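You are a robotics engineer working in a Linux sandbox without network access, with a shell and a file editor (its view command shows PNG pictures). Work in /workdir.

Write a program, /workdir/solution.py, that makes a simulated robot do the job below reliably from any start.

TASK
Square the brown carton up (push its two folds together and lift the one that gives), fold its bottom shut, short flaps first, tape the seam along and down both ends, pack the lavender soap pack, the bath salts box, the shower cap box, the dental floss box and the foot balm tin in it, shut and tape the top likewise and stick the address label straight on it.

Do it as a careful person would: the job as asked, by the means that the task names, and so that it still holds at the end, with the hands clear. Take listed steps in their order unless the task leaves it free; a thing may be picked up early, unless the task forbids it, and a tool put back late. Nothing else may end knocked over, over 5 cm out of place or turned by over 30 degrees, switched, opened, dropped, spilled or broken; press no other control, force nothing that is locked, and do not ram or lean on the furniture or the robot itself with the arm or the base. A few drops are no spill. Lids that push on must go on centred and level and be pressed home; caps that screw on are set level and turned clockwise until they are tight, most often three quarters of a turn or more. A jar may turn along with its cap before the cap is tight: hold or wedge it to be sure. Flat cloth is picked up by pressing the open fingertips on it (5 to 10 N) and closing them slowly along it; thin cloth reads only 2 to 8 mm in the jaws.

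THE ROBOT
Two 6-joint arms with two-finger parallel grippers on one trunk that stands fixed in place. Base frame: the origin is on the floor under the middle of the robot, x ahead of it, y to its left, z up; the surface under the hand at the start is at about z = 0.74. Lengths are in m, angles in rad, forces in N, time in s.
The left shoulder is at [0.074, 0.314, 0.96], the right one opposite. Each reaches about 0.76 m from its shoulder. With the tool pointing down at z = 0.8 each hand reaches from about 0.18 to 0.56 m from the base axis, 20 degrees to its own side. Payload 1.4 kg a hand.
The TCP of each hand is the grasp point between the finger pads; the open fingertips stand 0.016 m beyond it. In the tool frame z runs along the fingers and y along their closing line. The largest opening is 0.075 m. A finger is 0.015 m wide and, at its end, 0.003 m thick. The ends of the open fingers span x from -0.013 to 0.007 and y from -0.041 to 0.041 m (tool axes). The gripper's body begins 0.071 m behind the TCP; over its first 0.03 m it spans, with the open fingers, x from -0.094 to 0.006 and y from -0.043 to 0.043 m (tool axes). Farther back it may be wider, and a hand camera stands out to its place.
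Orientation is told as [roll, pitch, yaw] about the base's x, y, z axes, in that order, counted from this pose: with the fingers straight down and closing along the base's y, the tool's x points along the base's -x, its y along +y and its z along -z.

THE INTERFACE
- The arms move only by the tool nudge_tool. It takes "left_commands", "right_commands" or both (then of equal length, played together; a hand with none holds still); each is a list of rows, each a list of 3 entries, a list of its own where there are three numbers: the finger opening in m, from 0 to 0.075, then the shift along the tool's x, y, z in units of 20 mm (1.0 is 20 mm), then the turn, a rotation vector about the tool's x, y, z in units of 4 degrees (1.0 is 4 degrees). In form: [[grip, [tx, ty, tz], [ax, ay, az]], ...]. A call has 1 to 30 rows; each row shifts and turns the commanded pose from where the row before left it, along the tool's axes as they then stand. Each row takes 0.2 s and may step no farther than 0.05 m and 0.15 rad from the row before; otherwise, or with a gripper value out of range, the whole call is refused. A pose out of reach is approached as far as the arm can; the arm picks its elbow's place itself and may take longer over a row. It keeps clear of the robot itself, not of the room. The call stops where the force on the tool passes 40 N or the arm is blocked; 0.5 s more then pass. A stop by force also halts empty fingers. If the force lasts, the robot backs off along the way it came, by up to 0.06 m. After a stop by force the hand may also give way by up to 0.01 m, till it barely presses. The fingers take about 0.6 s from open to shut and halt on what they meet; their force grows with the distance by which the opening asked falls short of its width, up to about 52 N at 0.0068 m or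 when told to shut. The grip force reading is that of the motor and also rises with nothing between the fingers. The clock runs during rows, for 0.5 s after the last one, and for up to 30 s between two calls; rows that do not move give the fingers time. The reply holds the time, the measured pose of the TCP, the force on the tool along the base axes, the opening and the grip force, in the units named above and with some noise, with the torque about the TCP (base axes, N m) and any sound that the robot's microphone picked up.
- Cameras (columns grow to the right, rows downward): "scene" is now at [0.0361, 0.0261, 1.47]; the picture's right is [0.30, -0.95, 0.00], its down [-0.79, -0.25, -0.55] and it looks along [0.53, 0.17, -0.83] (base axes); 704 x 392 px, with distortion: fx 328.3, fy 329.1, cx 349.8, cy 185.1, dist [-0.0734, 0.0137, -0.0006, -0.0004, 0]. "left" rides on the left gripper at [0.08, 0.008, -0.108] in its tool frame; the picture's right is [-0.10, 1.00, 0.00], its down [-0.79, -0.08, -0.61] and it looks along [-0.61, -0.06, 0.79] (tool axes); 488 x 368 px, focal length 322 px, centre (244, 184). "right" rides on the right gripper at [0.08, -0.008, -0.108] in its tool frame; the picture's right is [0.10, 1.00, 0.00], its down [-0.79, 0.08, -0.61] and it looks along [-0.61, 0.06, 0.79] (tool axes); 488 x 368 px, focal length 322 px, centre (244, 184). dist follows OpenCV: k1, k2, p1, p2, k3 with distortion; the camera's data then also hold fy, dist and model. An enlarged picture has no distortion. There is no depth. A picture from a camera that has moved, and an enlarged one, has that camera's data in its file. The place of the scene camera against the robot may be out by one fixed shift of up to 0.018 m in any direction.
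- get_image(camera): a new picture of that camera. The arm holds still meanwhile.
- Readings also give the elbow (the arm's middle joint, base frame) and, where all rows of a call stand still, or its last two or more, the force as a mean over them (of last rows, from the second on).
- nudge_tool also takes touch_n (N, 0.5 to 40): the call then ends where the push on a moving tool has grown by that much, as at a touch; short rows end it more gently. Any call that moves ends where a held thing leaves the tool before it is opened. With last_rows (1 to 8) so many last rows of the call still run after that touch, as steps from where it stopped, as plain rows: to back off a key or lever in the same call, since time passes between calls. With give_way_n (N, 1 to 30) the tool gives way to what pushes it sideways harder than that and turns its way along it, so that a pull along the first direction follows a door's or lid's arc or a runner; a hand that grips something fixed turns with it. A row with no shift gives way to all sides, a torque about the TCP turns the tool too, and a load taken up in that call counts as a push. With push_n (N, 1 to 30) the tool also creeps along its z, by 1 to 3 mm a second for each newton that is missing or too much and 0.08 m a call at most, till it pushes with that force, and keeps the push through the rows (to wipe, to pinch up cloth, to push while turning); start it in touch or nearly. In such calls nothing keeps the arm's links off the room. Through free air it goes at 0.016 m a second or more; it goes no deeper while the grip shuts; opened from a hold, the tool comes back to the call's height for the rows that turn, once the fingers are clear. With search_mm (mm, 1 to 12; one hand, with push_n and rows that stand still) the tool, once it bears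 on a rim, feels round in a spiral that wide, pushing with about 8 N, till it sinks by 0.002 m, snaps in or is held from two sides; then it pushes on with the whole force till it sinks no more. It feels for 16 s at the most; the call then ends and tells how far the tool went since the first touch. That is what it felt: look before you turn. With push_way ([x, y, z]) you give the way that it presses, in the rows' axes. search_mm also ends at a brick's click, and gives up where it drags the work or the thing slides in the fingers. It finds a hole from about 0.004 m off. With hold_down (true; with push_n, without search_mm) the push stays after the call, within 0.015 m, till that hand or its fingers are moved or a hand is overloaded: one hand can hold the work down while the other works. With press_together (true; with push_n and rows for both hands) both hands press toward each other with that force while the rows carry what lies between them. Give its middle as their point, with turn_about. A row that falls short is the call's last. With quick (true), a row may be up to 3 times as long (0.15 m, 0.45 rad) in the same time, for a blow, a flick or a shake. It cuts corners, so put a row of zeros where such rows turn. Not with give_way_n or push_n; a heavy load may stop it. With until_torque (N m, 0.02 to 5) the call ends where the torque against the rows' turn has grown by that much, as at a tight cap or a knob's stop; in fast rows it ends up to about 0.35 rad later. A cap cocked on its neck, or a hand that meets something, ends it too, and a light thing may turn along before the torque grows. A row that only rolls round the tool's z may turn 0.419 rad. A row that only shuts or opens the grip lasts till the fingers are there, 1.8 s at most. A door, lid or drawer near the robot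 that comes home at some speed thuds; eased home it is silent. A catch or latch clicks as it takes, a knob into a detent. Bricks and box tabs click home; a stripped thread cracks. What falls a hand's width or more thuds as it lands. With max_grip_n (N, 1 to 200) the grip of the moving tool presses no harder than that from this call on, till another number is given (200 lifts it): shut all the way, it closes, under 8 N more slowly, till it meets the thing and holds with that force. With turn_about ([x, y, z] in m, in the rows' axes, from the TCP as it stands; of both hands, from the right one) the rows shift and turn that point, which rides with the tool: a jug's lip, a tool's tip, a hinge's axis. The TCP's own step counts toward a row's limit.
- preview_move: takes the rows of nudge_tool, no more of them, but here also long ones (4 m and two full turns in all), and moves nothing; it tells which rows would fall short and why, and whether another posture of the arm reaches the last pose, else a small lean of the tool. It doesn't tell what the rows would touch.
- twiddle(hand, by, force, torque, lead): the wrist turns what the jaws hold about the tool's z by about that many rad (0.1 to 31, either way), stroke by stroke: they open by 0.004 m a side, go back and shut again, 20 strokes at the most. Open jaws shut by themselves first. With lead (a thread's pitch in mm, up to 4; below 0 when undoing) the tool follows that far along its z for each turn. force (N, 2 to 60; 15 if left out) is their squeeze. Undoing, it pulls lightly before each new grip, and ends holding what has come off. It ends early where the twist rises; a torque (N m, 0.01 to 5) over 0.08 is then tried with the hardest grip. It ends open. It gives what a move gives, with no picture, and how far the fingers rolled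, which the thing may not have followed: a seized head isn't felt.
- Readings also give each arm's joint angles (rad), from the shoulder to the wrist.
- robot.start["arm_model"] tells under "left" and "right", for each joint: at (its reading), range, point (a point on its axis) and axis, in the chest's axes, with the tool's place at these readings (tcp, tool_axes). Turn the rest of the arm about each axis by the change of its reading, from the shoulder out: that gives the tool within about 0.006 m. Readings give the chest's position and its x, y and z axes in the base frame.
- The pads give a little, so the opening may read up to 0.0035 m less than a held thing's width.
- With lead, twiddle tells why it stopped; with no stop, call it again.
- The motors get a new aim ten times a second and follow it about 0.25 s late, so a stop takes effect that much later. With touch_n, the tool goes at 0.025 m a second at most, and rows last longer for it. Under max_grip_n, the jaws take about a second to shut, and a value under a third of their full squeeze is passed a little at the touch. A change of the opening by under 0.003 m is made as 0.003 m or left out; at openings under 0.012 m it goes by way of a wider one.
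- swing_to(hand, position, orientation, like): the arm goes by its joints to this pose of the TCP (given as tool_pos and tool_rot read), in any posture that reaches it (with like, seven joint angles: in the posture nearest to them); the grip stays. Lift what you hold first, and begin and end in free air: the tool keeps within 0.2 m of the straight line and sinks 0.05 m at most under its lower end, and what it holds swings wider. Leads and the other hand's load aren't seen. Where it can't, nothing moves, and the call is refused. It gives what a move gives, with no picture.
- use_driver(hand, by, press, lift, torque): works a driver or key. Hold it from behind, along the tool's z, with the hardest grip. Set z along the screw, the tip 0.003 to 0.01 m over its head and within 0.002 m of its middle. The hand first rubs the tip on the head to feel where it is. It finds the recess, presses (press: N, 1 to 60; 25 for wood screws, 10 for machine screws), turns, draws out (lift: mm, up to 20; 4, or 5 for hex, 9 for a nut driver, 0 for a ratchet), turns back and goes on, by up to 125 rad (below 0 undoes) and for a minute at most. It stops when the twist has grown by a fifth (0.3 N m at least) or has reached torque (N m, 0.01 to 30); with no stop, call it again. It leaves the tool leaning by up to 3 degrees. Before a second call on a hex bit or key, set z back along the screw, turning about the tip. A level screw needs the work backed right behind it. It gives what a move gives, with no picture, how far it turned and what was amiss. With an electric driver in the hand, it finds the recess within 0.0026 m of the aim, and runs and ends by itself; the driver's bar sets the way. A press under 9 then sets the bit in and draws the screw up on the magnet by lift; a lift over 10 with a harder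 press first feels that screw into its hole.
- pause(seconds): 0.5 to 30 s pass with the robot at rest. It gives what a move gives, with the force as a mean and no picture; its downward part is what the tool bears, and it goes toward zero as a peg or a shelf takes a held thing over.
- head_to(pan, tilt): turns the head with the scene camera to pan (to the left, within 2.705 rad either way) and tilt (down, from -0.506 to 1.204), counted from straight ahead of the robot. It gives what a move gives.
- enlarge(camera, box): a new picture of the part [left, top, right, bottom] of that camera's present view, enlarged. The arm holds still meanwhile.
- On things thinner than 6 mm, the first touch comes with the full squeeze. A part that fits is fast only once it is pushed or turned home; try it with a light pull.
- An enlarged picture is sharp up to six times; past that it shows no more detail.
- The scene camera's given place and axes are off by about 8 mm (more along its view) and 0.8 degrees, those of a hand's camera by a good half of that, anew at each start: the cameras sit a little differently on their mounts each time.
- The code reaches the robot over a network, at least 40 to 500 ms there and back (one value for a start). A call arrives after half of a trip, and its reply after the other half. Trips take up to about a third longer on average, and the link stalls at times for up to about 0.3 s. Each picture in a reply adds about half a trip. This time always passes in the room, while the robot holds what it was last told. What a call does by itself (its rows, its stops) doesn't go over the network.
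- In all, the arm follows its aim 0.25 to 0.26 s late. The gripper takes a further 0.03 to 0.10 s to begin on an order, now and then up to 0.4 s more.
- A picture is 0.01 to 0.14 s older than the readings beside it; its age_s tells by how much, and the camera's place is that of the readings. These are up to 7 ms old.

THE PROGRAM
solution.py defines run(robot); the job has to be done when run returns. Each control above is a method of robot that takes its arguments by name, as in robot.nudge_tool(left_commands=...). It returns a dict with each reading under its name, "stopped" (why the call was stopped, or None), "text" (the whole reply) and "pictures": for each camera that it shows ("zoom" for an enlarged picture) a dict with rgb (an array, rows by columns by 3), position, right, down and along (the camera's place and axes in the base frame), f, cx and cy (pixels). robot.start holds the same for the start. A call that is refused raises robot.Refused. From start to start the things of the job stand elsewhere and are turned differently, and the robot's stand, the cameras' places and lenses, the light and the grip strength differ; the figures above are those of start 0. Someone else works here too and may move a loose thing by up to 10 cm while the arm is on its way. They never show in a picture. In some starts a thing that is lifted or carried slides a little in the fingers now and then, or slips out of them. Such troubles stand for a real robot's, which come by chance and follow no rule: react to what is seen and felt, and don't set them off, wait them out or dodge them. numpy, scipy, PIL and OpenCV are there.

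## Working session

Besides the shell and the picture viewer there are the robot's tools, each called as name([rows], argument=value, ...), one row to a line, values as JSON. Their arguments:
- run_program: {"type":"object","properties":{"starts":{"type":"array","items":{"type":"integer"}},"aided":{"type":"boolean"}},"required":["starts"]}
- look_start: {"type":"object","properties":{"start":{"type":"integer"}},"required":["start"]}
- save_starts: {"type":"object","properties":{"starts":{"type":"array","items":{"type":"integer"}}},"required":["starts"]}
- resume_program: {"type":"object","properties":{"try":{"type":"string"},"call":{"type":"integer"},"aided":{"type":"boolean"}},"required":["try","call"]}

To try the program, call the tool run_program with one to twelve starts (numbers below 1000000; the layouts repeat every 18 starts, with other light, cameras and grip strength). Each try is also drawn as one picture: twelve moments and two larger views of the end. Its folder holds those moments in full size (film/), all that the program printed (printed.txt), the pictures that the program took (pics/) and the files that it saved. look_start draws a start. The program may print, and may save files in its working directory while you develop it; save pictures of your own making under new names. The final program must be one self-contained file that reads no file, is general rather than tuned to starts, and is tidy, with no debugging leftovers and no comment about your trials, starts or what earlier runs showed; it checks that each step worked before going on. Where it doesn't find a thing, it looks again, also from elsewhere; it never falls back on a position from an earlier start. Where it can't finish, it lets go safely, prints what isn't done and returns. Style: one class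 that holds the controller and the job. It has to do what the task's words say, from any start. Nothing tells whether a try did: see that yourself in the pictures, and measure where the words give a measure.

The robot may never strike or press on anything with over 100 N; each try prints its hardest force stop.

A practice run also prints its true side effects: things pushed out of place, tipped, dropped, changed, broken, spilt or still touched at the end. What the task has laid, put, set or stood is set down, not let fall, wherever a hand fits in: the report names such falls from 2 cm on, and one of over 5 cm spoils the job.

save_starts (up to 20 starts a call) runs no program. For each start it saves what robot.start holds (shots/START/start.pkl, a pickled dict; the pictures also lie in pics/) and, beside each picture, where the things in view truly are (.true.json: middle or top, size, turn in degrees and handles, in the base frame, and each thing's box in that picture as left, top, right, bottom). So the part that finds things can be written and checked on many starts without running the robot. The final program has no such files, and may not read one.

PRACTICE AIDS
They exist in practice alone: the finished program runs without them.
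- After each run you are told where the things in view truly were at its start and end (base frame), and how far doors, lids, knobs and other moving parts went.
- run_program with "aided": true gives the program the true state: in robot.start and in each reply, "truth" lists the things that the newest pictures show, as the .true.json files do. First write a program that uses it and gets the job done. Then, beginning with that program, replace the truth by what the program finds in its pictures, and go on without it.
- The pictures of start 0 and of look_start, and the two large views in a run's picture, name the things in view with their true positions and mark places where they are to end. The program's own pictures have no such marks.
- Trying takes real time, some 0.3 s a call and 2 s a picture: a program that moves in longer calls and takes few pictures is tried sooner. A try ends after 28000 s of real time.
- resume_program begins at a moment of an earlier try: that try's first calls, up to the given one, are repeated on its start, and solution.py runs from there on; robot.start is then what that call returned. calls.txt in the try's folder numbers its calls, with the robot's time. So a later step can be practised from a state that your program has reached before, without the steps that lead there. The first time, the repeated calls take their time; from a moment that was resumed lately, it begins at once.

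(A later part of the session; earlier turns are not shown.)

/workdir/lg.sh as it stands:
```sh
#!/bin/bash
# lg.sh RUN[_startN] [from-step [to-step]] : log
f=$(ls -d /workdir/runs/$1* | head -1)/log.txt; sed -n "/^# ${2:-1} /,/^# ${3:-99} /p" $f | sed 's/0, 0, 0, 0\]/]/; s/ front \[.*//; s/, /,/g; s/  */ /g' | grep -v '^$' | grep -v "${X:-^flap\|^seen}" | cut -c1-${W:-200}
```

run_program(starts=[115,117,110,127,128,129,130,131,133,134,135,136], aided=true)

```text
start 115: the program ran to its end; ended at 1645 s after 736 calls; force stops 0; side effects: none; picture: runs/132_start115/film.png
truly, at the start (base frame, m): brown carton middle [0.426, 0.039, 0.742], turned -92.0 degrees; lavender soap pack middle [0.353, 0.226, 0.754], turned 92.0 degrees; brown carton inside top [0.381, 0.041, 0.818], turned -92.0 degrees; bath salts box middle [0.33, 0.336, 0.759], turned 92.0 degrees; shower cap box middle [0.433, 0.288, 0.751], turned -112.0 degrees; dental floss box middle [0.385, 0.445, 0.75], turned 28.0 degrees; foot balm tin middle [0.248, 0.269, 0.752], turned 164.0 degrees; address label middle [0.635, -0.202, 0.815], turned -69.0 degrees; blue tape gun middle [0.433, -0.408, 0.769], turned -7.0 degrees; brown carton left bottom flap middle [0.342, 0.078, 0.748], turned to 0.0 degrees (shut 90.0, open 0.0); brown carton left wall middle [0.427, 0.074, 0.748], turned to 2.0 degrees (shut 90.0, open 0.0); brown carton front bottom flap middle [0.337, 0.043, 0.742], turned to 0.0 degrees (shut 90.0, open 0.0); brown carton right bottom flap middle [0.333, -0.142, 0.744], turned to -0.0 degrees (shut 90.0, open 0.0); brown carton left top flap middle [0.512, 0.071, 0.748], turned to 0.0 degrees (shut 90.0, open 0.0); brown carton right wall middle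 [0.418, -0.146, 0.744], turned to 2.0 degrees (shut 90.0, open 0.0); brown carton back bottom flap middle [0.331, -0.107, 0.751], turned to 0.0 degrees (shut 90.0, open 0.0)
truly, at the end (base frame, m): brown carton middle [0.274, -0.081, 0.792], turned 117.0 degrees; address label middle [0.323, -0.054, 0.845], turned 28.0 degrees; wall lamp plug middle [0.498, 0.612, 1.122], turned -90.0 degrees; blue tape gun middle [0.429, -0.407, 0.769], turned -8.0 degrees; brown carton left top flap middle [0.377, -0.111, 0.839], turned to 89.9 degrees (shut 90.0, open 0.0); brown carton left wall middle [0.394, -0.145, 0.792], turned to 90.7 degrees (shut 90.0, open 0.0); brown carton front top flap middle [0.308, -0.063, 0.843], turned to 90.2 degrees (shut 90.0, open 0.0); wall lamp cord middle [0.495, 0.546, 1.343]; brown carton right wall middle [0.291, 0.053, 0.792], turned to 90.7 degrees (shut 90.0, open 0.0); brown carton right top flap middle [0.308, 0.019, 0.839], turned to 89.9 degrees (shut 90.0, open 0.0); brown carton back top flap middle [0.377, -0.029, 0.843], turned to 90.2 degrees (shut 90.0, open 0.0)
truly, parts that move: brown carton left bottom flap turns from 90 (shut) to 0 (open) degrees: 0 at the start, -0.5 to 150.7 on the way, 89.7 at the end; brown carton left wall turns from 90 (shut) to 0 (open) degrees: 2 at the start, 2 to 135 on the way, 90.7 at the end; brown carton front bottom flap turns from 90 (shut) to 0 (open) degrees: 0 at the start, -7 to 90.4 on the way, 90 at the end; brown carton right bottom flap turns from 90 (shut) to 0 (open) degrees: -0 at the start, -0 to 155.4 on the way, 89.7 at the end; brown carton left top flap turns from 90 (shut) to 0 (open) degrees: 0 at the start, -21.1 to 134.1 on the way, 89.9 at the end; brown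 carton right wall turns from 90 (shut) to 0 (open) degrees: 2 at the start, 2 to 135 on the way, 90.7 at the end; brown carton back bottom flap turns from 90 (shut) to 0 (open) degrees: 0 at the start, -90.9 to 90.4 on the way, 90 at the end; brown carton back wall turns from 90 (shut) to 0 (open) degrees: 178 at the start, 45 to 178 on the way, 89.3 at the end
? step 12  the foot balm tin is not between the fingers pack:2667 take:2192 check_grip:2207
The carton is packed, taped and labelled.

start 117: the program ran to its end; ended at 1669 s after 737 calls; force stops 0; side effects: none; picture: runs/132_start117/film.png
truly, at the start (base frame, m): brown carton middle [0.39, -0.009, 0.742], turned -94.0 degrees; lavender soap pack middle [0.247, 0.201, 0.754], turned -23.0 degrees; brown carton inside top [0.345, -0.005, 0.818], turned -94.0 degrees; bath salts box middle [0.32, 0.286, 0.759], turned 7.0 degrees; shower cap box middle [0.41, 0.227, 0.751], turned -90.0 degrees; dental floss box middle [0.445, 0.325, 0.75], turned 57.0 degrees; foot balm tin middle [0.326, 0.407, 0.752], turned 90.0 degrees; address label middle [0.591, -0.138, 0.815], turned -92.0 degrees; brown carton front bottom flap middle [0.301, -0.002, 0.742], turned to 0.0 degrees (shut 90.0, open 0.0); brown carton left bottom flap middle [0.308, 0.032, 0.748], turned to 0.0 degrees (shut 90.0, open 0.0); brown carton back bottom flap middle [0.291, -0.152, 0.751], turned to 0.0 degrees (shut 90.0, open 0.0); brown carton left wall middle [0.392, 0.027, 0.748], turned to 2.0 degrees (shut 90.0, open 0.0); brown carton back wall middle [0.379, -0.158, 0.751], turned to 178.0 degrees (shut 90.0, open 0.0); brown carton left top flap middle [0.477, 0.021, 0.748], turned to 0.0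 degrees (shut 90.0, open 0.0); brown carton front top flap middle [0.478, -0.015, 0.742], turned to 0.0 degrees (shut 90.0, open 0.0); brown carton back top flap middle [0.468, -0.164, 0.751], turned to 0.0 degrees (shut 90.0, open 0.0)
truly, at the end (base frame, m): brown carton middle [0.402, -0.018, 0.792], turned 159.0 degrees; address label middle [0.419, 0.027, 0.845], turned -109.0 degrees; blue tape gun middle [0.42, -0.423, 0.769], turned -17.0 degrees; wall lamp plug middle [0.498, 0.612, 1.122], turned -90.0 degrees; brown carton right top flap middle [0.361, 0.08, 0.839], turned to 89.9 degrees (shut 90.0, open 0.0); brown carton right wall middle [0.326, 0.094, 0.792], turned to 90.5 degrees (shut 90.0, open 0.0); brown carton back top flap middle [0.444, 0.09, 0.843], turned to 90.2 degrees (shut 90.0, open 0.0); brown carton back wall middle [0.458, 0.126, 0.792], turned to 89.5 degrees (shut 90.0, open 0.0); wall lamp cord middle [0.495, 0.546, 1.343]
truly, parts that move: brown carton front bottom flap turns from 90 (shut) to 0 (open) degrees: 0 at the start, -10.5 to 90.4 on the way, 90 at the end; brown carton left bottom flap turns from 90 (shut) to 0 (open) degrees: 0 at the start, 0 to 156 on the way, 89.7 at the end; brown carton back bottom flap turns from 90 (shut) to 0 (open) degrees: 0 at the start, -85.4 to 90.4 on the way, 90 at the end; brown carton left wall turns from 90 (shut) to 0 (open) degrees: 2 at the start, 2 to 135 on the way, 90.5 at the end; brown carton back wall turns from 90 (shut) to 0 (open) degrees: 178 at the start, 45 to 178 on the way, 89.5 at the end; brown carton left top flap turns from 90 (shut) to 0 (open) degrees: 0 at the start, -24.6 to 134.2 on the way, 89.9 at the end; brown carton front top flap turns from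 90 (shut) to 0 (open) degrees: 0 at the start, -2.6 to 90.3 on the way, 90.2 at the end; brown carton back top flap turns from 90 (shut) to 0 (open) degrees: 0 at the start, -2.5 to 90.3 on the way, 90.2 at the end
The carton is packed, taped and labelled.

start 110: the program ran to its end; ended at 1796 s after 781 calls; force stops 0; side effects: none; picture: runs/132_start110/film.png
truly, at the start (base frame, m): brown carton middle [0.298, 0.084, 0.742], turned -95.0 degrees; lavender soap pack middle [0.351, 0.502, 0.754], turned 3.0 degrees; brown carton inside top [0.253, 0.088, 0.818], turned -95.0 degrees; bath salts box middle [0.31, 0.286, 0.759], turned -138.0 degrees; shower cap box middle [0.334, 0.407, 0.751], turned -97.0 degrees; dental floss box middle [0.434, 0.345, 0.75], turned 90.0 degrees; foot balm tin middle [0.254, 0.429, 0.752], turned 131.0 degrees; brown carton back wall middle [0.286, -0.065, 0.751], turned to 178.0 degrees (shut 90.0, open 0.0); brown carton back bottom flap middle [0.197, -0.058, 0.751], turned to 0.0 degrees (shut 90.0, open 0.0); brown carton back top flap middle [0.374, -0.072, 0.751], turned to 0.0 degrees (shut 90.0, open 0.0); brown carton left wall middle [0.3, 0.119, 0.748], turned to 2.0 degrees (shut 90.0, open 0.0); brown carton front bottom flap middle [0.209, 0.092, 0.742], turned to 0.0 degrees (shut 90.0, open 0.0); brown carton left bottom flap middle [0.216, 0.126, 0.748], turned to 0.0 degrees (shut 90.0, open 0.0); brown carton front top flap middle [0.386, 0.077, 0.742], turned to 0.0 degrees (shut 90.0, open 0.0); brown carton left top flap middle [0.385, 0.113, 0.748], turned to 0.0 degrees (shut 90.0, open 0.0); wall lamp plug middle [0.498, 0.662, 1.122], turned -90.0 degrees
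truly, at the end (base frame, m): brown carton middle [0.44, -0.043, 0.792], turned 169.0 degrees; brown carton inside top [0.455, 0.032, 0.748], turned 169.0 degrees; address label middle [0.453, 0.007, 0.845], turned -100.0 degrees; blue tape gun middle [0.399, -0.348, 0.769], turned 27.0 degrees; brown carton right top flap middle [0.382, 0.047, 0.839], turned to 89.9 degrees (shut 90.0, open 0.0); brown carton back wall middle [0.468, 0.108, 0.792], turned to 91.1 degrees (shut 90.0, open 0.0); brown carton right wall middle [0.344, 0.054, 0.792], turned to 88.9 degrees (shut 90.0, open 0.0); brown carton back top flap middle [0.46, 0.07, 0.843], turned to 90.3 degrees (shut 90.0, open 0.0); wall lamp cord middle [0.495, 0.596, 1.343]
truly, parts that move: brown carton back wall turns from 90 (shut) to 0 (open) degrees: 178 at the start, 45 to 178 on the way, 91.1 at the end; brown carton back bottom flap turns from 90 (shut) to 0 (open) degrees: 0 at the start, -73.1 to 90.4 on the way, 90 at the end; brown carton back top flap turns from 90 (shut) to 0 (open) degrees: 0 at the start, -3.3 to 90.3 on the way, 90.3 at the end; brown carton left wall turns from 90 (shut) to 0 (open) degrees: 2 at the start, 2 to 135 on the way, 88.9 at the end; brown carton front bottom flap turns from 90 (shut) to 0 (open) degrees: 0 at the start, -10.9 to 90.3 on the way, 90 at the end; brown carton left bottom flap turns from 90 (shut) to 0 (open) degrees: 0 at the start, 0 to 150.1 on the way, 89.7 at the end; brown carton front top flap turns from 90 (shut) to 0 (open) degrees: 0 at the start, -2.8 to 90.3 on the way, 90.2 at the end; brown carton left top flap turns from 90 (shut) to 0 (open) degrees: 0 at the start, -19.3 to 141.5 on the way, 89.9 at the end
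? step 0  the table is nowhere to be seen look_round:1180
? step 2  the back flap has not come up square_up:1686 raise_flap:1558
The carton is packed, taped and labelled.

start 127: the program ran to its end; ended at 818 s after 357 calls; force stops 0; side effects: none; picture: runs/132_start127/film.png
truly, at the start (base frame, m): brown carton middle [0.517, -0.131, 0.742], turned -85.0 degrees; lavender soap pack middle [0.289, 0.158, 0.754], turned -56.0 degrees; brown carton inside top [0.473, -0.135, 0.818], turned -85.0 degrees; bath salts box middle [0.363, 0.059, 0.759], turned -101.0 degrees; shower cap box middle [0.474, 0.295, 0.751], turned 76.0 degrees; dental floss box middle [0.406, 0.175, 0.75], turned 119.0 degrees; foot balm tin middle [0.486, 0.14, 0.752], turned 167.0 degrees; address label middle [0.692, -0.28, 0.815], turned -90.0 degrees; brown carton left bottom flap middle [0.429, -0.103, 0.748], turned to 0.0 degrees (shut 90.0, open 0.0); brown carton front bottom flap middle [0.428, -0.139, 0.742], turned to 0.0 degrees (shut 90.0, open 0.0); brown carton left wall middle [0.514, -0.096, 0.748], turned to 2.0 degrees (shut 90.0, open 0.0); brown carton back bottom flap middle [0.441, -0.288, 0.751], turned to 0.0 degrees (shut 90.0, open 0.0); brown carton back wall middle [0.53, -0.281, 0.751], turned to 178.0 degrees (shut 90.0, open 0.0); brown carton left top flap middle [0.599, -0.089, 0.748], turned to 0.0 degrees (shut 90.0, open 0.0); brown carton front top flap middle [0.605, -0.124, 0.742], turned to 0.0 degrees (shut 90.0, open 0.0); brown carton back top flap middle [0.618, -0.273, 0.751], turned to 0.0 degrees (shut 90.0, open 0.0)
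truly, at the end (base frame, m): brown carton middle [0.482, -0.076, 0.866], turned 170.0 degrees; lavender soap pack middle [0.289, 0.158, 0.754], turned -56.0 degrees; brown carton inside top [0.468, -0.152, 0.911], turned 170.0 degrees; bath salts box middle [0.366, 0.066, 0.759], turned -95.0 degrees; shower cap box middle [0.474, 0.295, 0.751], turned 76.0 degrees; dental floss box middle [0.406, 0.175, 0.75], turned 119.0 degrees; foot balm tin middle [0.486, 0.14, 0.752], turned 167.0 degrees; address label middle [0.692, -0.28, 0.815], turned -90.0 degrees; brown carton back wall middle [0.448, -0.226, 0.866], turned to 92.5 degrees (shut 90.0, open 0.0); brown carton back bottom flap middle [0.455, -0.189, 0.917], turned to 90.2 degrees (shut 90.0, open 0.0); brown carton right bottom flap middle [0.392, -0.14, 0.912], turned to 92.2 degrees (shut 90.0, open 0.0); brown carton right wall middle [0.355, -0.131, 0.866], turned to 87.5 degrees (shut 90.0, open 0.0); brown carton back top flap middle [0.448, -0.225, 0.778], turned to 1.8 degrees (shut 90.0, open 0.0); blue tape gun middle [0.425, -0.641, 0.769], turned -130.0 degrees; brown carton right top flap middle [0.356, -0.131, 0.782], turned to 0.8 degrees (shut 90.0, open 0.0); brown carton front bottom flap middle [0.475, -0.114, 0.917], turned to 90.4 degrees (shut 90.0, open 0.0)
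truly, parts that move: brown carton left bottom flap turns from 90 (shut) to 0 (open) degrees: 0 at the start, -0.1 to 152.8 on the way, 92 at the end; brown carton front bottom flap turns from 90 (shut) to 0 (open) degrees: 0 at the start, -13.6 to 90.4 on the way, 90.4 at the end; brown carton left wall turns from 90 (shut) to 0 (open) degrees: 2 at the start, 2 to 135 on the way, 87.4 at the end; brown carton back bottom flap turns from 90 (shut) to 0 (open) degrees: 0 at the start, -75 to 90.4 on the way, 90.2 at the end; brown carton back wall turns from 90 (shut) to 0 (open) degrees: 178 at the start, 45 to 178 on the way, 92.5 at the end; brown carton left top flap turns from 90 (shut) to 0 (open) degrees: 0 at the start, -0.4 to 0 on the way, -0.4 at the end; brown carton front top flap turns from 90 (shut) to 0 (open) degrees: 0 at the start, 0 to 6.7 on the way, 0.7 at the end; brown carton back top flap turns from 90 (shut) to 0 (open) degrees: 0 at the start, -0.6 to 1.8 on the way, 1.8 at the end
?look again 0.02001332318559987
? step 7  there is no room to turn the carton over turn_over:2174 stand_on_end:2096 demand:907
? step 7  there is no room to turn the carton over turn_over:2174 stand_on_end:2096 demand:907
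? step 7  there is no room to turn the carton over turn_over:2174 stand_on_end:2096 demand:907
? step 7  there is no room to turn the carton over turn_over:2174 stand_on_end:2096 demand:907
? step 7  there is no room to turn the carton over turn_over:2174 stand_on_end:2096 demand:907
? step 7  there is no room to turn the carton over turn_over:2174 stand_on_end:2096 demand:907
? step 7  there is no room to turn the carton over turn_over:2174 stand_on_end:2096 demand:907

start 128: the program ran to its end; ended at 1709 s after 748 calls; force stops 0; side effects: none; picture: runs/132_start128/film.png
truly, at the start (base frame, m): brown carton middle [0.298, 0.084, 0.742], turned -95.0 degrees; lavender soap pack middle [0.351, 0.502, 0.754], turned 3.0 degrees; brown carton inside top [0.253, 0.088, 0.818], turned -95.0 degrees; bath salts box middle [0.31, 0.286, 0.759], turned -138.0 degrees; shower cap box middle [0.334, 0.407, 0.751], turned -97.0 degrees; dental floss box middle [0.434, 0.345, 0.75], turned 90.0 degrees; foot balm tin middle [0.254, 0.429, 0.752], turned 131.0 degrees; address label middle [0.635, -0.138, 0.815], turned -82.0 degrees; brown carton back wall middle [0.286, -0.065, 0.751], turned to 178.0 degrees (shut 90.0, open 0.0); brown carton left wall middle [0.3, 0.119, 0.748], turned to 2.0 degrees (shut 90.0, open 0.0); brown carton front bottom flap middle [0.209, 0.092, 0.742], turned to 0.0 degrees (shut 90.0, open 0.0); brown carton left bottom flap middle [0.216, 0.126, 0.748], turned to 0.0 degrees (shut 90.0, open 0.0); brown carton back bottom flap middle [0.197, -0.058, 0.751], turned to 0.0 degrees (shut 90.0, open 0.0); brown carton front top flap middle [0.386, 0.077, 0.742], turned to 0.0 degrees (shut 90.0, open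 0.0); brown carton left top flap middle [0.385, 0.113, 0.748], turned to 0.0 degrees (shut 90.0, open 0.0); brown carton back top flap middle [0.374, -0.072, 0.751], turned to 0.0 degrees (shut 90.0, open 0.0)
truly, at the end (base frame, m): brown carton middle [0.372, -0.043, 0.792], turned -77.0 degrees; address label middle [0.288, -0.059, 0.845], turned 9.0 degrees; blue tape gun middle [0.397, -0.351, 0.769], turned 28.0 degrees; brown carton right top flap middle [0.314, -0.133, 0.839], turned to 89.9 degrees (shut 90.0, open 0.0); brown carton right wall middle [0.323, -0.17, 0.792], turned to 89.1 degrees (shut 90.0, open 0.0); brown carton back top flap middle [0.26, -0.072, 0.843], turned to 90.2 degrees (shut 90.0, open 0.0); brown carton back wall middle [0.223, -0.08, 0.792], turned to 90.9 degrees (shut 90.0, open 0.0); brown carton front top flap middle [0.335, -0.052, 0.843], turned to 90.2 degrees (shut 90.0, open 0.0); brown carton left wall middle [0.272, 0.047, 0.792], turned to 89.1 degrees (shut 90.0, open 0.0); wall lamp cord middle [0.495, 0.596, 1.343]; brown carton left top flap middle [0.281, 0.01, 0.839], turned to 89.9 degrees (shut 90.0, open 0.0)
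truly, parts that move: brown carton back wall turns from 90 (shut) to 0 (open) degrees: 178 at the start, 45 to 178 on the way, 90.9 at the end; brown carton left wall turns from 90 (shut) to 0 (open) degrees: 2 at the start, 2 to 135 on the way, 89.1 at the end; brown carton front bottom flap turns from 90 (shut) to 0 (open) degrees: 0 at the start, -14.3 to 90.4 on the way, 90 at the end; brown carton left bottom flap turns from 90 (shut) to 0 (open) degrees: 0 at the start, 0 to 154.3 on the way, 89.7 at the end; brown carton back bottom flap turns from 90 (shut) to 0 (open) degrees: 0 at the start, -84.4 to 90.4 on the way, 90 at the end; brown carton front top flap turns from 90 (shut) to 0 (open) degrees: 0 at the start, -2.9 to 90.3 on the way, 90.2 at the end; brown carton left top flap turns from 90 (shut) to 0 (open) degrees: 0 at the start, -19.1 to 136.7 on the way, 89.9 at the end; brown carton back top flap turns from 90 (shut) to 0 (open) degrees: 0 at the start, -2.6 to 90.3 on the way, 90.2 at the end
? step 10  the shower cap box is not between the fingers pack:2667 take:2192 check_grip:2207
The carton is packed, taped and labelled.

start 129: the program ran to its end; ended at 1685 s after 731 calls; force stops 0; side effects: none; picture: runs/132_start129/film.png
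truly, at the start (base frame, m): brown carton middle [0.379, 0.023, 0.742], turned -77.0 degrees; lavender soap pack middle [0.339, 0.287, 0.754], turned -87.0 degrees; brown carton inside top [0.336, 0.013, 0.818], turned -77.0 degrees; bath salts box middle [0.438, 0.247, 0.759], turned -167.0 degrees; shower cap box middle [0.44, 0.381, 0.751], turned 96.0 degrees; dental floss box middle [0.333, 0.392, 0.75], turned -95.0 degrees; foot balm tin middle [0.546, 0.271, 0.752], turned 167.0 degrees; address label middle [0.731, -0.111, 0.815], turned -102.0 degrees; brown carton front bottom flap middle [0.292, 0.003, 0.742], turned to 0.0 degrees (shut 90.0, open 0.0); brown carton back bottom flap middle [0.325, -0.143, 0.751], turned to 0.0 degrees (shut 90.0, open 0.0); brown carton left bottom flap middle [0.288, 0.038, 0.748], turned to 0.0 degrees (shut 90.0, open 0.0); brown carton back wall middle [0.412, -0.124, 0.751], turned to 178.0 degrees (shut 90.0, open 0.0); brown carton left wall middle [0.371, 0.057, 0.748], turned to 2.0 degrees (shut 90.0, open 0.0); brown carton front top flap middle [0.466, 0.042, 0.742], turned to 0.0 degrees (shut 90.0, open 0.0); brown carton left top flap middle [0.454, 0.076, 0.748], turned to 0.0 degrees (shut 90.0, open 0.0); brown carton back top flap middle [0.499, -0.104, 0.751], turned to 0.0 degrees (shut 90.0, open 0.0)
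truly, at the end (base frame, m): brown carton middle [0.447, 0.04, 0.792], turned 153.0 degrees; bath salts box middle [0.516, 0.058, 0.766], turned 154.0 degrees; address label middle [0.469, 0.083, 0.845], turned -116.0 degrees; brown carton right wall middle [0.382, 0.159, 0.792], turned to 90.6 degrees (shut 90.0, open 0.0); brown carton right top flap middle [0.416, 0.141, 0.839], turned to 89.9 degrees (shut 90.0, open 0.0); blue tape gun middle [0.552, -0.364, 0.769], turned -9.0 degrees; wall lamp plug middle [0.598, 0.612, 1.122], turned -90.0 degrees; brown carton back top flap middle [0.501, 0.143, 0.843], turned to 90.2 degrees (shut 90.0, open 0.0); brown carton back wall middle [0.518, 0.177, 0.792], turned to 89.4 degrees (shut 90.0, open 0.0); brown carton front top flap middle [0.464, 0.074, 0.843], turned to 90.2 degrees (shut 90.0, open 0.0)
truly, parts that move: brown carton front bottom flap turns from 90 (shut) to 0 (open) degrees: 0 at the start, -8.1 to 90.3 on the way, 90 at the end; brown carton back bottom flap turns from 90 (shut) to 0 (open) degrees: 0 at the start, -86.6 to 90.3 on the way, 90 at the end; brown carton left bottom flap turns from 90 (shut) to 0 (open) degrees: 0 at the start, 0 to 145.9 on the way, 89.7 at the end; brown carton back wall turns from 90 (shut) to 0 (open) degrees: 178 at the start, 45 to 178 on the way, 89.4 at the end; brown carton left wall turns from 90 (shut) to 0 (open) degrees: 2 at the start, 2 to 135 on the way, 90.6 at the end; brown carton front top flap turns from 90 (shut) to 0 (open) degrees: 0 at the start, -2.3 to 90.3 on the way, 90.2 at the end; brown carton left top flap turns from 90 (shut) to 0 (open) degrees: 0 at the start, -18 to 134.2 on the way, 89.9 at the end; brown carton back top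 flap turns from 90 (shut) to 0 (open) degrees: 0 at the start, -3.2 to 90.3 on the way, 90.2 at the end
? step 9  the bath salts box is not between the fingers pack:2667 take:2192 check_grip:2207
The carton is packed, taped and labelled.

start 130: the program ran to its end; ended at 1606 s after 731 calls; force stops 0; side effects: none; picture: runs/132_start130/film.png
truly, at the start (base frame, m): lavender soap pack middle [0.452, 0.09, 0.754], turned 168.0 degrees; brown carton inside top [0.483, -0.123, 0.818], turned -110.0 degrees; bath salts box middle [0.505, 0.294, 0.759], turned 38.0 degrees; shower cap box middle [0.504, 0.202, 0.751], turned -28.0 degrees; dental floss box middle [0.374, 0.248, 0.75], turned -8.0 degrees; foot balm tin middle [0.4, 0.169, 0.752], turned -94.0 degrees; address label middle [0.714, -0.321, 0.815], turned -95.0 degrees; brown carton back bottom flap middle [0.389, -0.248, 0.751], turned to 0.0 degrees (shut 90.0, open 0.0); brown carton front bottom flap middle [0.441, -0.107, 0.742], turned to 0.0 degrees (shut 90.0, open 0.0); brown carton left bottom flap middle [0.457, -0.076, 0.748], turned to 0.0 degrees (shut 90.0, open 0.0); brown carton back wall middle [0.472, -0.279, 0.751], turned to 178.0 degrees (shut 90.0, open 0.0); brown carton left wall middle [0.537, -0.105, 0.748], turned to 2.0 degrees (shut 90.0, open 0.0); wall lamp plug middle [0.598, 0.462, 1.122], turned -90.0 degrees; brown carton back top flap middle [0.555, -0.31, 0.751], turned to 0.0 degrees (shut 90.0, open 0.0); brown carton front top flap middle [0.608, -0.169, 0.742], turned to 0.0 degrees (shut 90.0, open 0.0); brown carton left top flap middle [0.616, -0.135, 0.748], turned to 0.0 degrees (shut 90.0, open 0.0)
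truly, at the end (base frame, m): brown carton middle [0.393, -0.259, 0.792], turned 135.0 degrees; address label middle [0.428, -0.227, 0.845], turned -135.0 degrees; brown carton front top flap middle [0.42, -0.232, 0.843], turned to 90.2 degrees (shut 90.0, open 0.0); brown carton left top flap middle [0.501, -0.256, 0.839], turned to 90.0 degrees (shut 90.0, open 0.0); brown carton right top flap middle [0.396, -0.153, 0.839], turned to 90.0 degrees (shut 90.0, open 0.0); wall lamp plug middle [0.598, 0.462, 1.122], turned -90.0 degrees; brown carton back top flap middle [0.476, -0.178, 0.843], turned to 90.3 degrees (shut 90.0, open 0.0); brown carton left wall middle [0.527, -0.284, 0.792], turned to 90.5 degrees (shut 90.0, open 0.0); brown carton right wall middle [0.369, -0.126, 0.792], turned to 90.5 degrees (shut 90.0, open 0.0); brown carton back wall middle [0.503, -0.151, 0.792], turned to 89.5 degrees (shut 90.0, open 0.0)
truly, parts that move: brown carton back bottom flap turns from 90 (shut) to 0 (open) degrees: 0 at the start, -79.2 to 90.4 on the way, 90 at the end; brown carton front bottom flap turns from 90 (shut) to 0 (open) degrees: 0 at the start, -9.2 to 90.5 on the way, 90 at the end; brown carton left bottom flap turns from 90 (shut) to 0 (open) degrees: 0 at the start, -0.4 to 157.4 on the way, 89.7 at the end; brown carton back wall turns from 90 (shut) to 0 (open) degrees: 178 at the start, 45 to 178 on the way, 89.5 at the end; brown carton left wall turns from 90 (shut) to 0 (open) degrees: 2 at the start, 2 to 135 on the way, 90.5 at the end; brown carton back top flap turns from 90 (shut) to 0 (open) degrees: 0 at the start, -0.9 to 90.3 on the way, 90.3 at the end; brown carton front top flap turns from 90 (shut) to 0 (open) degrees: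 0 at the start, -2.5 to 90.3 on the way, 90.2 at the end; brown carton left top flap turns from 90 (shut) to 0 (open) degrees: 0 at the start, -18.9 to 134.3 on the way, 90 at the end
? step 12  the hand catches on the carton with the foot balm tin pack:2681
The carton is packed, taped and labelled.

start 131: the program ran to its end; ended at 1852 s after 731 calls; force stops 0; side effects: none; picture: runs/132_start131/film.png
truly, at the start (base frame, m): brown carton middle [0.353, -0.078, 0.742], turned -93.0 degrees; lavender soap pack middle [0.336, 0.112, 0.754], turned -93.0 degrees; brown carton inside top [0.309, -0.075, 0.818], turned -93.0 degrees; bath salts box middle [0.435, 0.38, 0.759], turned 28.0 degrees; shower cap box middle [0.503, 0.182, 0.751], turned -86.0 degrees; dental floss box middle [0.486, 0.281, 0.75], turned 60.0 degrees; foot balm tin middle [0.368, 0.215, 0.752], turned -22.0 degrees; address label middle [0.694, -0.202, 0.815], turned -69.0 degrees; brown carton left wall middle [0.355, -0.043, 0.748], turned to 2.0 degrees (shut 90.0, open 0.0); brown carton left bottom flap middle [0.27, -0.038, 0.748], turned to 0.0 degrees (shut 90.0, open 0.0); brown carton front bottom flap middle [0.265, -0.073, 0.742], turned to 0.0 degrees (shut 90.0, open 0.0); brown carton left top flap middle [0.44, -0.047, 0.748], turned to 0.0 degrees (shut 90.0, open 0.0); brown carton front top flap middle [0.442, -0.083, 0.742], turned to 0.0 degrees (shut 90.0, open 0.0); brown carton back wall middle [0.345, -0.228, 0.751], turned to 178.0 degrees (shut 90.0, open 0.0); brown carton back bottom flap middle [0.257, -0.223, 0.751], turned to 0.0 degrees (shut 90.0, open 0.0); brown carton back top flap middle [0.434, -0.232, 0.751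], turned to 0.0 degrees (shut 90.0, open 0.0)
truly, at the end (base frame, m): brown carton middle [0.409, -0.21, 0.792], turned 139.0 degrees; address label middle [0.439, -0.168, 0.845], turned -130.0 degrees; wall lamp plug middle [0.548, 0.512, 1.122], turned -90.0 degrees; brown carton front top flap middle [0.434, -0.181, 0.843], turned to 90.2 degrees (shut 90.0, open 0.0); blue tape gun middle [0.501, -0.461, 0.769], turned -9.0 degrees; brown carton left top flap middle [0.514, -0.2, 0.839], turned to 89.9 degrees (shut 90.0, open 0.0); brown carton right top flap middle [0.403, -0.103, 0.839], turned to 89.9 degrees (shut 90.0, open 0.0); brown carton front bottom flap middle [0.434, -0.181, 0.742], turned to 90.0 degrees (shut 90.0, open 0.0); brown carton back top flap middle [0.483, -0.121, 0.843], turned to 90.2 degrees (shut 90.0, open 0.0); brown carton left wall middle [0.543, -0.224, 0.792], turned to 89.1 degrees (shut 90.0, open 0.0); brown carton right wall middle [0.374, -0.078, 0.792], turned to 89.1 degrees (shut 90.0, open 0.0); wall lamp cord middle [0.545, 0.446, 1.343]
truly, parts that move: brown carton left wall turns from 90 (shut) to 0 (open) degrees: 2 at the start, 2 to 135 on the way, 89.1 at the end; brown carton left bottom flap turns from 90 (shut) to 0 (open) degrees: 0 at the start, -0.3 to 154.4 on the way, 89.7 at the end; brown carton front bottom flap turns from 90 (shut) to 0 (open) degrees: 0 at the start, -12.5 to 90.4 on the way, 90 at the end; brown carton left top flap turns from 90 (shut) to 0 (open) degrees: 0 at the start, -17 to 140.5 on the way, 89.9 at the end; brown carton front top flap turns from 90 (shut) to 0 (open) degrees: 0 at the start, -2.9 to 90.3 on the way, 90.2 at the end; brown carton back wall turns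 from 90 (shut) to 0 (open) degrees: 178 at the start, 45 to 178 on the way, 90.9 at the end; brown carton back bottom flap turns from 90 (shut) to 0 (open) degrees: 0 at the start, -81.9 to 90.4 on the way, 90 at the end; brown carton back top flap turns from 90 (shut) to 0 (open) degrees: 0 at the start, -1.9 to 90.3 on the way, 90.2 at the end
The carton is packed, taped and labelled.

start 133: the program ran to its end; ended at 1408 s after 687 calls; force stops 0; side effects: none; picture: runs/132_start133/film.png
truly, at the start (base frame, m): brown carton middle [0.426, 0.039, 0.742], turned -92.0 degrees; lavender soap pack middle [0.353, 0.226, 0.754], turned 92.0 degrees; brown carton inside top [0.381, 0.041, 0.818], turned -92.0 degrees; bath salts box middle [0.33, 0.336, 0.759], turned 92.0 degrees; shower cap box middle [0.433, 0.288, 0.751], turned -112.0 degrees; dental floss box middle [0.385, 0.445, 0.75], turned 28.0 degrees; foot balm tin middle [0.248, 0.269, 0.752], turned 164.0 degrees; brown carton back bottom flap middle [0.331, -0.107, 0.751], turned to 0.0 degrees (shut 90.0, open 0.0); brown carton front bottom flap middle [0.337, 0.043, 0.742], turned to 0.0 degrees (shut 90.0, open 0.0); brown carton left bottom flap middle [0.342, 0.078, 0.748], turned to 0.0 degrees (shut 90.0, open 0.0); brown carton back wall middle [0.419, -0.111, 0.751], turned to 178.0 degrees (shut 90.0, open 0.0); brown carton left wall middle [0.427, 0.074, 0.748], turned to 2.0 degrees (shut 90.0, open 0.0); brown carton back top flap middle [0.508, -0.114, 0.751], turned to 0.0 degrees (shut 90.0, open 0.0); brown carton front top flap middle [0.514, 0.035, 0.742], turned to 0.0 degrees (shut 90.0, open 0.0); brown carton left top flap middle [0.512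, 0.071, 0.748], turned to 0.0 degrees (shut 90.0, open 0.0); wall lamp plug middle [0.498, 0.612, 1.122], turned -90.0 degrees
truly, at the end (base frame, m): brown carton middle [0.502, 0.041, 0.792], turned -29.0 degrees; address label middle [0.45, -0.051, 0.845], turned -119.0 degrees; blue tape gun middle [0.43, -0.407, 0.769], turned -7.0 degrees; wall lamp plug middle [0.498, 0.612, 1.122], turned -90.0 degrees; wall lamp cord middle [0.495, 0.546, 1.343]; brown carton back wall middle [0.429, -0.094, 0.792], turned to 90.8 degrees (shut 90.0, open 0.0); brown carton back top flap middle [0.447, -0.06, 0.843], turned to 90.2 degrees (shut 90.0, open 0.0)
truly, parts that move: brown carton back bottom flap turns from 90 (shut) to 0 (open) degrees: 0 at the start, -89.6 to 90.3 on the way, 90 at the end; brown carton front bottom flap turns from 90 (shut) to 0 (open) degrees: 0 at the start, -8.2 to 90.4 on the way, 90 at the end; brown carton left bottom flap turns from 90 (shut) to 0 (open) degrees: 0 at the start, -0.1 to 151.8 on the way, 89.7 at the end; brown carton back wall turns from 90 (shut) to 0 (open) degrees: 178 at the start, 45 to 178 on the way, 90.8 at the end; brown carton left wall turns from 90 (shut) to 0 (open) degrees: 2 at the start, 2 to 135 on the way, 89.2 at the end; brown carton back top flap turns from 90 (shut) to 0 (open) degrees: 0 at the start, -1.3 to 90.3 on the way, 90.2 at the end; brown carton front top flap turns from 90 (shut) to 0 (open) degrees: 0 at the start, -2.6 to 90.3 on the way, 90.2 at the end; brown carton left top flap turns from 90 (shut) to 0 (open) degrees: 0 at the start, -17 to 145.6 on the way, 89.9 at the end
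The carton is packed, taped and labelled.

start 134: the program ran to its end; ended at 1749 s after 735 calls; force stops 0; side effects: none; picture: runs/132_start134/film.png
truly, at the start (base frame, m): brown carton middle [0.451, -0.115, 0.742], turned 7.0 degrees; lavender soap pack middle [0.319, 0.248, 0.754], turned -105.0 degrees; brown carton inside top [0.456, -0.159, 0.818], turned 7.0 degrees; bath salts box middle [0.408, 0.332, 0.759], turned -54.0 degrees; shower cap box middle [0.413, 0.115, 0.751], turned 127.0 degrees; dental floss box middle [0.465, 0.225, 0.75], turned -3.0 degrees; foot balm tin middle [0.546, 0.294, 0.752], turned -44.0 degrees; address label middle [0.753, -0.276, 0.815], turned -83.0 degrees; brown carton left wall middle [0.416, -0.119, 0.748], turned to 2.0 degrees (shut 90.0, open 0.0); brown carton left top flap middle [0.405, -0.035, 0.748], turned to 0.0 degrees (shut 90.0, open 0.0); brown carton left bottom flap middle [0.426, -0.204, 0.748], turned to 0.0 degrees (shut 90.0, open 0.0); brown carton front top flap middle [0.44, -0.027, 0.742], turned to 0.0 degrees (shut 90.0, open 0.0); brown carton front bottom flap middle [0.461, -0.203, 0.742], turned to 0.0 degrees (shut 90.0, open 0.0); brown carton back wall middle [0.599, -0.097, 0.751], turned to 178.0 degrees (shut 90.0, open 0.0); brown carton back top flap middle [0.589, -0.009, 0.751], turned to 0.0 degrees (shut 90.0, open 0.0); brown carton back bottom flap middle [0.61, -0.185, 0.751], turned to 0.0 degrees (shut 90.0, open 0.0)
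truly, at the end (base frame, m): brown carton middle [0.43, -0.15, 0.792], turned 150.0 degrees; address label middle [0.451, -0.104, 0.845], turned -120.0 degrees; wall lamp plug middle [0.598, 0.512, 1.122], turned -90.0 degrees; blue tape gun middle [0.525, -0.347, 0.769], turned -1.0 degrees; brown carton front top flap middle [0.449, -0.117, 0.843], turned to 90.2 degrees (shut 90.0, open 0.0); brown carton right top flap middle [0.405, -0.047, 0.839], turned to 89.9 degrees (shut 90.0, open 0.0); brown carton left top flap middle [0.534, -0.119, 0.839], turned to 89.9 degrees (shut 90.0, open 0.0)
truly, parts that move: brown carton left wall turns from 90 (shut) to 0 (open) degrees: 2 at the start, 2 to 135 on the way, 90.6 at the end; brown carton left top flap turns from 90 (shut) to 0 (open) degrees: 0 at the start, -21.9 to 134.2 on the way, 89.9 at the end; brown carton left bottom flap turns from 90 (shut) to 0 (open) degrees: 0 at the start, -1.1 to 153.6 on the way, 89.7 at the end; brown carton front top flap turns from 90 (shut) to 0 (open) degrees: 0 at the start, -3 to 90.3 on the way, 90.2 at the end; brown carton front bottom flap turns from 90 (shut) to 0 (open) degrees: 0 at the start, -13.7 to 90.4 on the way, 90 at the end; brown carton back wall turns from 90 (shut) to 0 (open) degrees: 178 at the start, 45 to 178 on the way, 89.4 at the end; brown carton back top flap turns from 90 (shut) to 0 (open) degrees: 0 at the start, -3 to 90.3 on the way, 90.2 at the end; brown carton back bottom flap turns from 90 (shut) to 0 (open) degrees: 0 at the start, -82 to 90.4 on the way, 90 at the end
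The carton is packed, taped and labelled.

start 135: the program ran to its end; ended at 2090 s after 819 calls; force stops 0; side effects: none; picture: runs/132_start135/film.png
truly, at the start (base frame, m): brown carton middle [0.39, -0.009, 0.742], turned -94.0 degrees; lavender soap pack middle [0.247, 0.201, 0.754], turned -23.0 degrees; brown carton inside top [0.345, -0.005, 0.818], turned -94.0 degrees; bath salts box middle [0.32, 0.286, 0.759], turned 7.0 degrees; shower cap box middle [0.41, 0.227, 0.751], turned -90.0 degrees; dental floss box middle [0.445, 0.325, 0.75], turned 57.0 degrees; foot balm tin middle [0.326, 0.407, 0.752], turned 90.0 degrees; address label middle [0.591, -0.138, 0.815], turned -92.0 degrees; blue tape gun middle [0.403, -0.416, 0.769], turned -16.0 degrees; brown carton left bottom flap middle [0.308, 0.032, 0.748], turned to 0.0 degrees (shut 90.0, open 0.0); brown carton left wall middle [0.392, 0.027, 0.748], turned to 2.0 degrees (shut 90.0, open 0.0); brown carton right bottom flap middle [0.292, -0.187, 0.744], turned to -0.0 degrees (shut 90.0, open 0.0); brown carton right wall middle [0.377, -0.193, 0.744], turned to 2.0 degrees (shut 90.0, open 0.0); brown carton front bottom flap middle [0.301, -0.002, 0.742], turned to 0.0 degrees (shut 90.0, open 0.0); brown carton back bottom flap middle [0.291, -0.152, 0.751], turned to 0.0 degrees (shut 90.0, open 0.0); brown carton back wall middle [0.379, -0.158, 0.751], turned to 178.0 degrees (shut 90.0, open 0.0)
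truly, at the end (base frame, m): brown carton middle [0.28, 0.065, 0.792], turned 124.0 degrees; address label middle [0.344, 0.09, 0.845], turned 25.0 degrees; blue tape gun middle [0.404, -0.413, 0.769], turned -15.0 degrees; brown carton right top flap middle [0.303, 0.168, 0.839], turned to 90.0 degrees (shut 90.0, open 0.0); brown carton right wall middle [0.282, 0.2, 0.792], turned to 90.5 degrees (shut 90.0, open 0.0); wall lamp plug middle [0.498, 0.612, 1.122], turned -90.0 degrees; brown carton back top flap middle [0.377, 0.128, 0.843], turned to 90.3 degrees (shut 90.0, open 0.0); brown carton front top flap middle [0.312, 0.086, 0.843], turned to 90.2 degrees (shut 90.0, open 0.0); brown carton back wall middle [0.408, 0.15, 0.792], turned to 89.5 degrees (shut 90.0, open 0.0); wall lamp cord middle [0.495, 0.546, 1.343]; brown carton left top flap middle [0.386, 0.046, 0.839], turned to 90.0 degrees (shut 90.0, open 0.0)
truly, parts that move: brown carton left bottom flap turns from 90 (shut) to 0 (open) degrees: 0 at the start, 0 to 153.3 on the way, 89.7 at the end; brown carton left wall turns from 90 (shut) to 0 (open) degrees: 2 at the start, 2 to 135 on the way, 90.5 at the end; brown carton right bottom flap turns from 90 (shut) to 0 (open) degrees: -0 at the start, -0.1 to 155.7 on the way, 89.7 at the end; brown carton right wall turns from 90 (shut) to 0 (open) degrees: 2 at the start, 2 to 135 on the way, 90.5 at the end; brown carton front bottom flap turns from 90 (shut) to 0 (open) degrees: 0 at the start, -11.5 to 90.4 on the way, 90 at the end; brown carton back bottom flap turns from 90 (shut) to 0 (open) degrees: 0 at the start, -88.3 to 90.4 on the way, 90 at the end; brown carton back wall turns from 90 (shut) to 0 (open) degrees: 178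 at the start, 45 to 178 on the way, 89.5 at the end; brown carton back top flap turns from 90 (shut) to 0 (open) degrees: 0 at the start, -1.3 to 90.3 on the way, 90.3 at the end
? step 2  the back flap has not come up square_up:1686 raise_flap:1558
? step 9  the bath salts box is not between the fingers pack:2667 take:2192 check_grip:2207
? step 9  the arm was stopped: stopped in row 5 (left hand): the held thing left the tool; the commanded pose is now the measured one pack:2667 take:2197 move:825 follow:818
The carton is packed, taped and labelled.

start 136: the program ran to its end; ended at 1719 s after 770 calls; force stops 0; side effects: none; picture: runs/132_start136/film.png
truly, at the start (base frame, m): lavender soap pack middle [0.397, 0.047, 0.754], turned 100.0 degrees; brown carton inside top [0.33, -0.12, 0.818], turned -95.0 degrees; bath salts box middle [0.299, 0.207, 0.759], turned -24.0 degrees; shower cap box middle [0.487, 0.109, 0.751], turned -96.0 degrees; dental floss box middle [0.452, 0.25, 0.75], turned 20.0 degrees; foot balm tin middle [0.406, 0.15, 0.752], turned 100.0 degrees; address label middle [0.603, -0.29, 0.815], turned -91.0 degrees; brown carton back wall middle [0.36, -0.273, 0.751], turned to 178.0 degrees (shut 90.0, open 0.0); brown carton back bottom flap middle [0.271, -0.265, 0.751], turned to 0.0 degrees (shut 90.0, open 0.0); brown carton left wall middle [0.377, -0.089, 0.748], turned to 2.0 degrees (shut 90.0, open 0.0); brown carton front bottom flap middle [0.286, -0.115, 0.742], turned to 0.0 degrees (shut 90.0, open 0.0); brown carton left bottom flap middle [0.293, -0.081, 0.748], turned to 0.0 degrees (shut 90.0, open 0.0); brown carton back top flap middle [0.448, -0.282, 0.751], turned to 0.0 degrees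 (shut 90.0, open 0.0); brown carton front top flap middle [0.462, -0.132, 0.742], turned to 0.0 degrees (shut 90.0, open 0.0); brown carton left top flap middle [0.462, -0.097, 0.748], turned to 0.0 degrees (shut 90.0, open 0.0); wall lamp plug middle [0.548, 0.462, 1.122], turned -90.0 degrees
truly, at the end (base frame, m): brown carton middle [0.424, -0.136, 0.792], turned 148.0 degrees; address label middle [0.486, -0.055, 0.845], turned -121.0 degrees; wall lamp plug middle [0.548, 0.462, 1.122], turned -90.0 degrees; blue tape gun middle [0.465, -0.506, 0.769], turned 25.0 degrees; brown carton front top flap middle [0.444, -0.104, 0.843], turned to 90.2 degrees (shut 90.0, open 0.0); wall lamp cord middle [0.545, 0.396, 1.343]
truly, parts that move: brown carton back wall turns from 90 (shut) to 0 (open) degrees: 178 at the start, 45 to 178 on the way, 89.8 at the end; brown carton back bottom flap turns from 90 (shut) to 0 (open) degrees: 0 at the start, -87.2 to 90.4 on the way, 90 at the end; brown carton left wall turns from 90 (shut) to 0 (open) degrees: 2 at the start, 2 to 135 on the way, 90.2 at the end; brown carton front bottom flap turns from 90 (shut) to 0 (open) degrees: 0 at the start, -13 to 90.4 on the way, 90 at the end; brown carton left bottom flap turns from 90 (shut) to 0 (open) degrees: 0 at the start, -3.5 to 154.3 on the way, 89.7 at the end; brown carton back top flap turns from 90 (shut) to 0 (open) degrees: 0 at the start, -3.7 to 90.3 on the way, 90.3 at the end; brown carton front top flap turns from 90 (shut) to 0 (open) degrees: 0 at the start, -2.7 to 90.3 on the way, 90.2 at the end; brown carton left top flap turns from 90 (shut) to 0 (open) degrees: 0 at the start, -16.3 to 134.4 on the way, 89.9 at the end
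?said right hand out of reach, approached as far as the arm can: row 1 (row 1: the arm would meet the robot's body;  travel:994 stand_on_end:2104 turn_over:2174
? step 11  the hand catches on the carton with the dental floss box pack:2681
? step 17  the label is not on the carton stick_label:2758 labelled:2769
The carton is packed, taped and labelled.
```

```bash
cd /workdir && W=170 X='^seen\|^\[ \|^!ripple' ./lg.sh 132_start127 | tail -60; grep -n "def " src/e_move.py
```

```text
!glance right [-1,1,0] [] [8,82]
flap l[-100,608,133]F[0,0,-1]w23.6 r[-4,-43,84]F[0,0,0]w2.5 BBF=-33.5 C[450,-239,866]y9t90 FBF=46 
MOVED brown carton [3,0,-4,1,-1] grip:821 leave_flap:1929 drag:1990
!survey [416,-166,866] [89,87] [44,91,-33,88,] [97]
!survey [416,-166,866] [89,87] [44,91,-34,88,] [97]
!here [-0.821 -0.869 76. 81.092] [6]
!glance left [1,-1,0] [] [3,95]
flap l[91,103,90]F[0,0,0]w2.5 r[-257,164,133]F[0,0,0]w23.6 BBF=-33.6 C[494,-167,866]y90t90 FBF=44.6 
flap l[92,30,53]F[0,0,7]w2.5 r[-257,164,133]F[0,0,0]w23.6 BBF=81.8 C[494,-166,866]y89t90 FBF=44.6 
peak l[92,30,53]F[0,0,7]w2.5 r[-257,164,133]F[0,0,0]w23.6 BBF=81.8 C[494,-166,866]y89t90 FBF=44.6 
!survey [418,-165,866] [90,87] [44,91,44,88,] [99]
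!survey [418,-165,866] [90,87] [44,91,44,88,] [99]
# 6 taping the bottom t=558 cpu=96
!here [ 95.644 96.816 0.019 77.579 37.433 22. -0.076 23.009 -0.049 -32.341 49.445 192.512] [-85]
!there [ 0.422 -0.174 148.605 87.24 70.687 0.048 66.607 34.465 35.99 -0.069 43.332 -0.055 -65.925 35.189 104.336] [6]
!drag 1 [4] left 0 [ 0.08 1. 63. ] [422,-174,149] [0]
!glance left [0,-1,0] [-1,0,2,0] [11,83]
flap l[76,-43,84]F[-1,-1,-1]w2.5 r[-256,168,134]F[0,0,1]w23.6 BBF=45.7 C[497,-166,866]y90t90 FBF=45.4 
!survey [421,-180,866] [148,87] [44,91,46,91,] [97]
!survey [421,-180,866] [148,87] [44,91,46,91,] [98]
!here [ 90.224 84.113 0.046 83.287 29.704 34.806 -0.053 36.001 -0.081 -70.524 43.493 160.187] [7]
!canturn [6]
found gun r [423,-644,-130] [-5,-3,0] 20
!glance left [1,-1,-1] [-1,0,-1,0] [9,90]
!survey [422,-178,866] [148,87] [90,91,90,93,] [100]
shut l[62,0,51]F[2,-1,18]w34.6 r[-235,358,-47]F[0,1,-1]w21.8 C[468,-111,866]y148t90 
!open [(15177,1),(5228,0)]
!survey [451,-176,866] [154,86] [90,91,90,93,] [33]
?look again 0.02001332318559987
!survey [463,-154,866] [169,88] [90,91,90,93,] [94]
!survey [463,-154,866] [169,88] [90,91,90,93,] [94]
!taped [24,25,26,26,26,25,27,25,25,25,27,26,26,26,26,27,26,27,24,25,25]
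!tail [25,25,25,26,25,23,10,10,9,11,10,11,10,10,10,10]
# 7 turning the carton over t=793 cpu=138
!end [-1000] left 0 0 0
? step 7 there is no room to turn the carton over turn_over:2174 stand_on_end:2096 demand:907
!survey [463,-154,866] [-11,92] [0,0,4,0,90,90,90,90] [94]
!survey [463,-154,866] [-11,92] [0,0,4,0,90,90,90,90] [94]
!end [-1000] left 0 0 0
? step 7 there is no room to turn the carton over turn_over:2174 stand_on_end:2096 demand:907
!survey [463,-154,866] [-11,92] [-1,0,4,0,90,90,90,90] [94]
!survey [463,-154,866] [-11,92] [-1,0,4,0,90,90,90,90] [94]
!end [-1000] left 0 0 0
? step 7 there is no room to turn the carton over turn_over:2174 stand_on_end:2096 demand:907
!survey [463,-154,866] [-11,92] [-1,0,4,0,90,90,90,90] [94]
!survey [463,-154,866] [-11,92] [-1,0,4,0,90,90,90,90] [94]
!end [-1000] left 0 0 0
? step 7 there is no room to turn the carton over turn_over:2174 stand_on_end:2096 demand:907
!survey [463,-154,866] [-11,93] [0,0,4,0,90,90,90,90] [94]
!survey [463,-154,866] [-11,93] [0,0,4,0,90,90,90,90] [94]
!end [-1000] left 0 0 0
? step 7 there is no room to turn the carton over turn_over:2174 stand_on_end:2096 demand:907
!survey [463,-154,866] [-11,92] [0,0,4,0,90,90,90,90] [94]
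!survey [463,-154,866] [-11,92] [0,0,4,0,90,90,90,90] [94]
!end [-1000] left 0 0 0
? step 7 there is no room to turn the carton over turn_over:2174 stand_on_end:2096 demand:907
!survey [463,-154,866] [-11,92] [-1,0,4,0,90,90,90,90] [94]
!survey [463,-154,866] [-11,92] [-1,0,4,0,90,90,90,90] [94]
!end [-1000] left 0 0 0
? step 7 there is no room to turn the carton over turn_over:2174 stand_on_end:2096 demand:907
4:    def is_shut(self):
7:    def hull(self):
12:    def standing_room(self, cartons, more=()):
18:    def best_place(self, rating, ranges, enough, period):
22:        def anywhere(x, y, yaw, *choice):
33:    def arrange(self, rating, ranges, enough, period=180):
51:    def flap_hold(self, wall, along, side, skew):
54:    def glance(self, hand):
58:        def flaps(x):
61:        def camera(picture, x):
75:    def flap_opening(self):
79:    def flap_room(self, wall, along, side, skew):
87:    def take_flap(self, hand, hold, skew=0):
95:    def has_flap(self, hand):
99:    def check_flap(self, hand):
103:    def leave_flap(self, hand, skew=0, distance=0.048):
107:    def dragging_rates(self, cartons, most):
120:    def plan_dragging(self, x, y, yaw, period):
134:        def way(a, b, count):
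155:    def drag(self, *goal):
168:    def berth(self, T, half, more=()):
175:    def tipped(self, start, way, counts, end_x, end_y, turn):
184:    def tipping_rate(self, hand, hold, cartons, skew=0, other=False):
196:    def upright_rate(self, hand, wall, start, way, mate, along, side, skew, *end):
204:    def tip_over(self, hand, hold, way, end):
214:    def press_on(self, hand, hold):
218:    def ease_off(self, hand):
223:    def hold_down(self, hand, mates, push):
229:        def rating(x, y, azimuth, tilt, spin):
242:    def corner_rate(self, hand, carton, wall, end):
247:    def plan_turning(self):
249:        def best(hand, wall, end, next_wall):
250:            def rating(height, tilt, *choice):
267:    def stand_on_end(self):
276:        def entry(gaps):
300:    def stand_upright(self, holder):
304:        def best(hand, wall):
329:    def change_ends(self):
332:    def can_turn(self):
341:    def turn_over(self):
```

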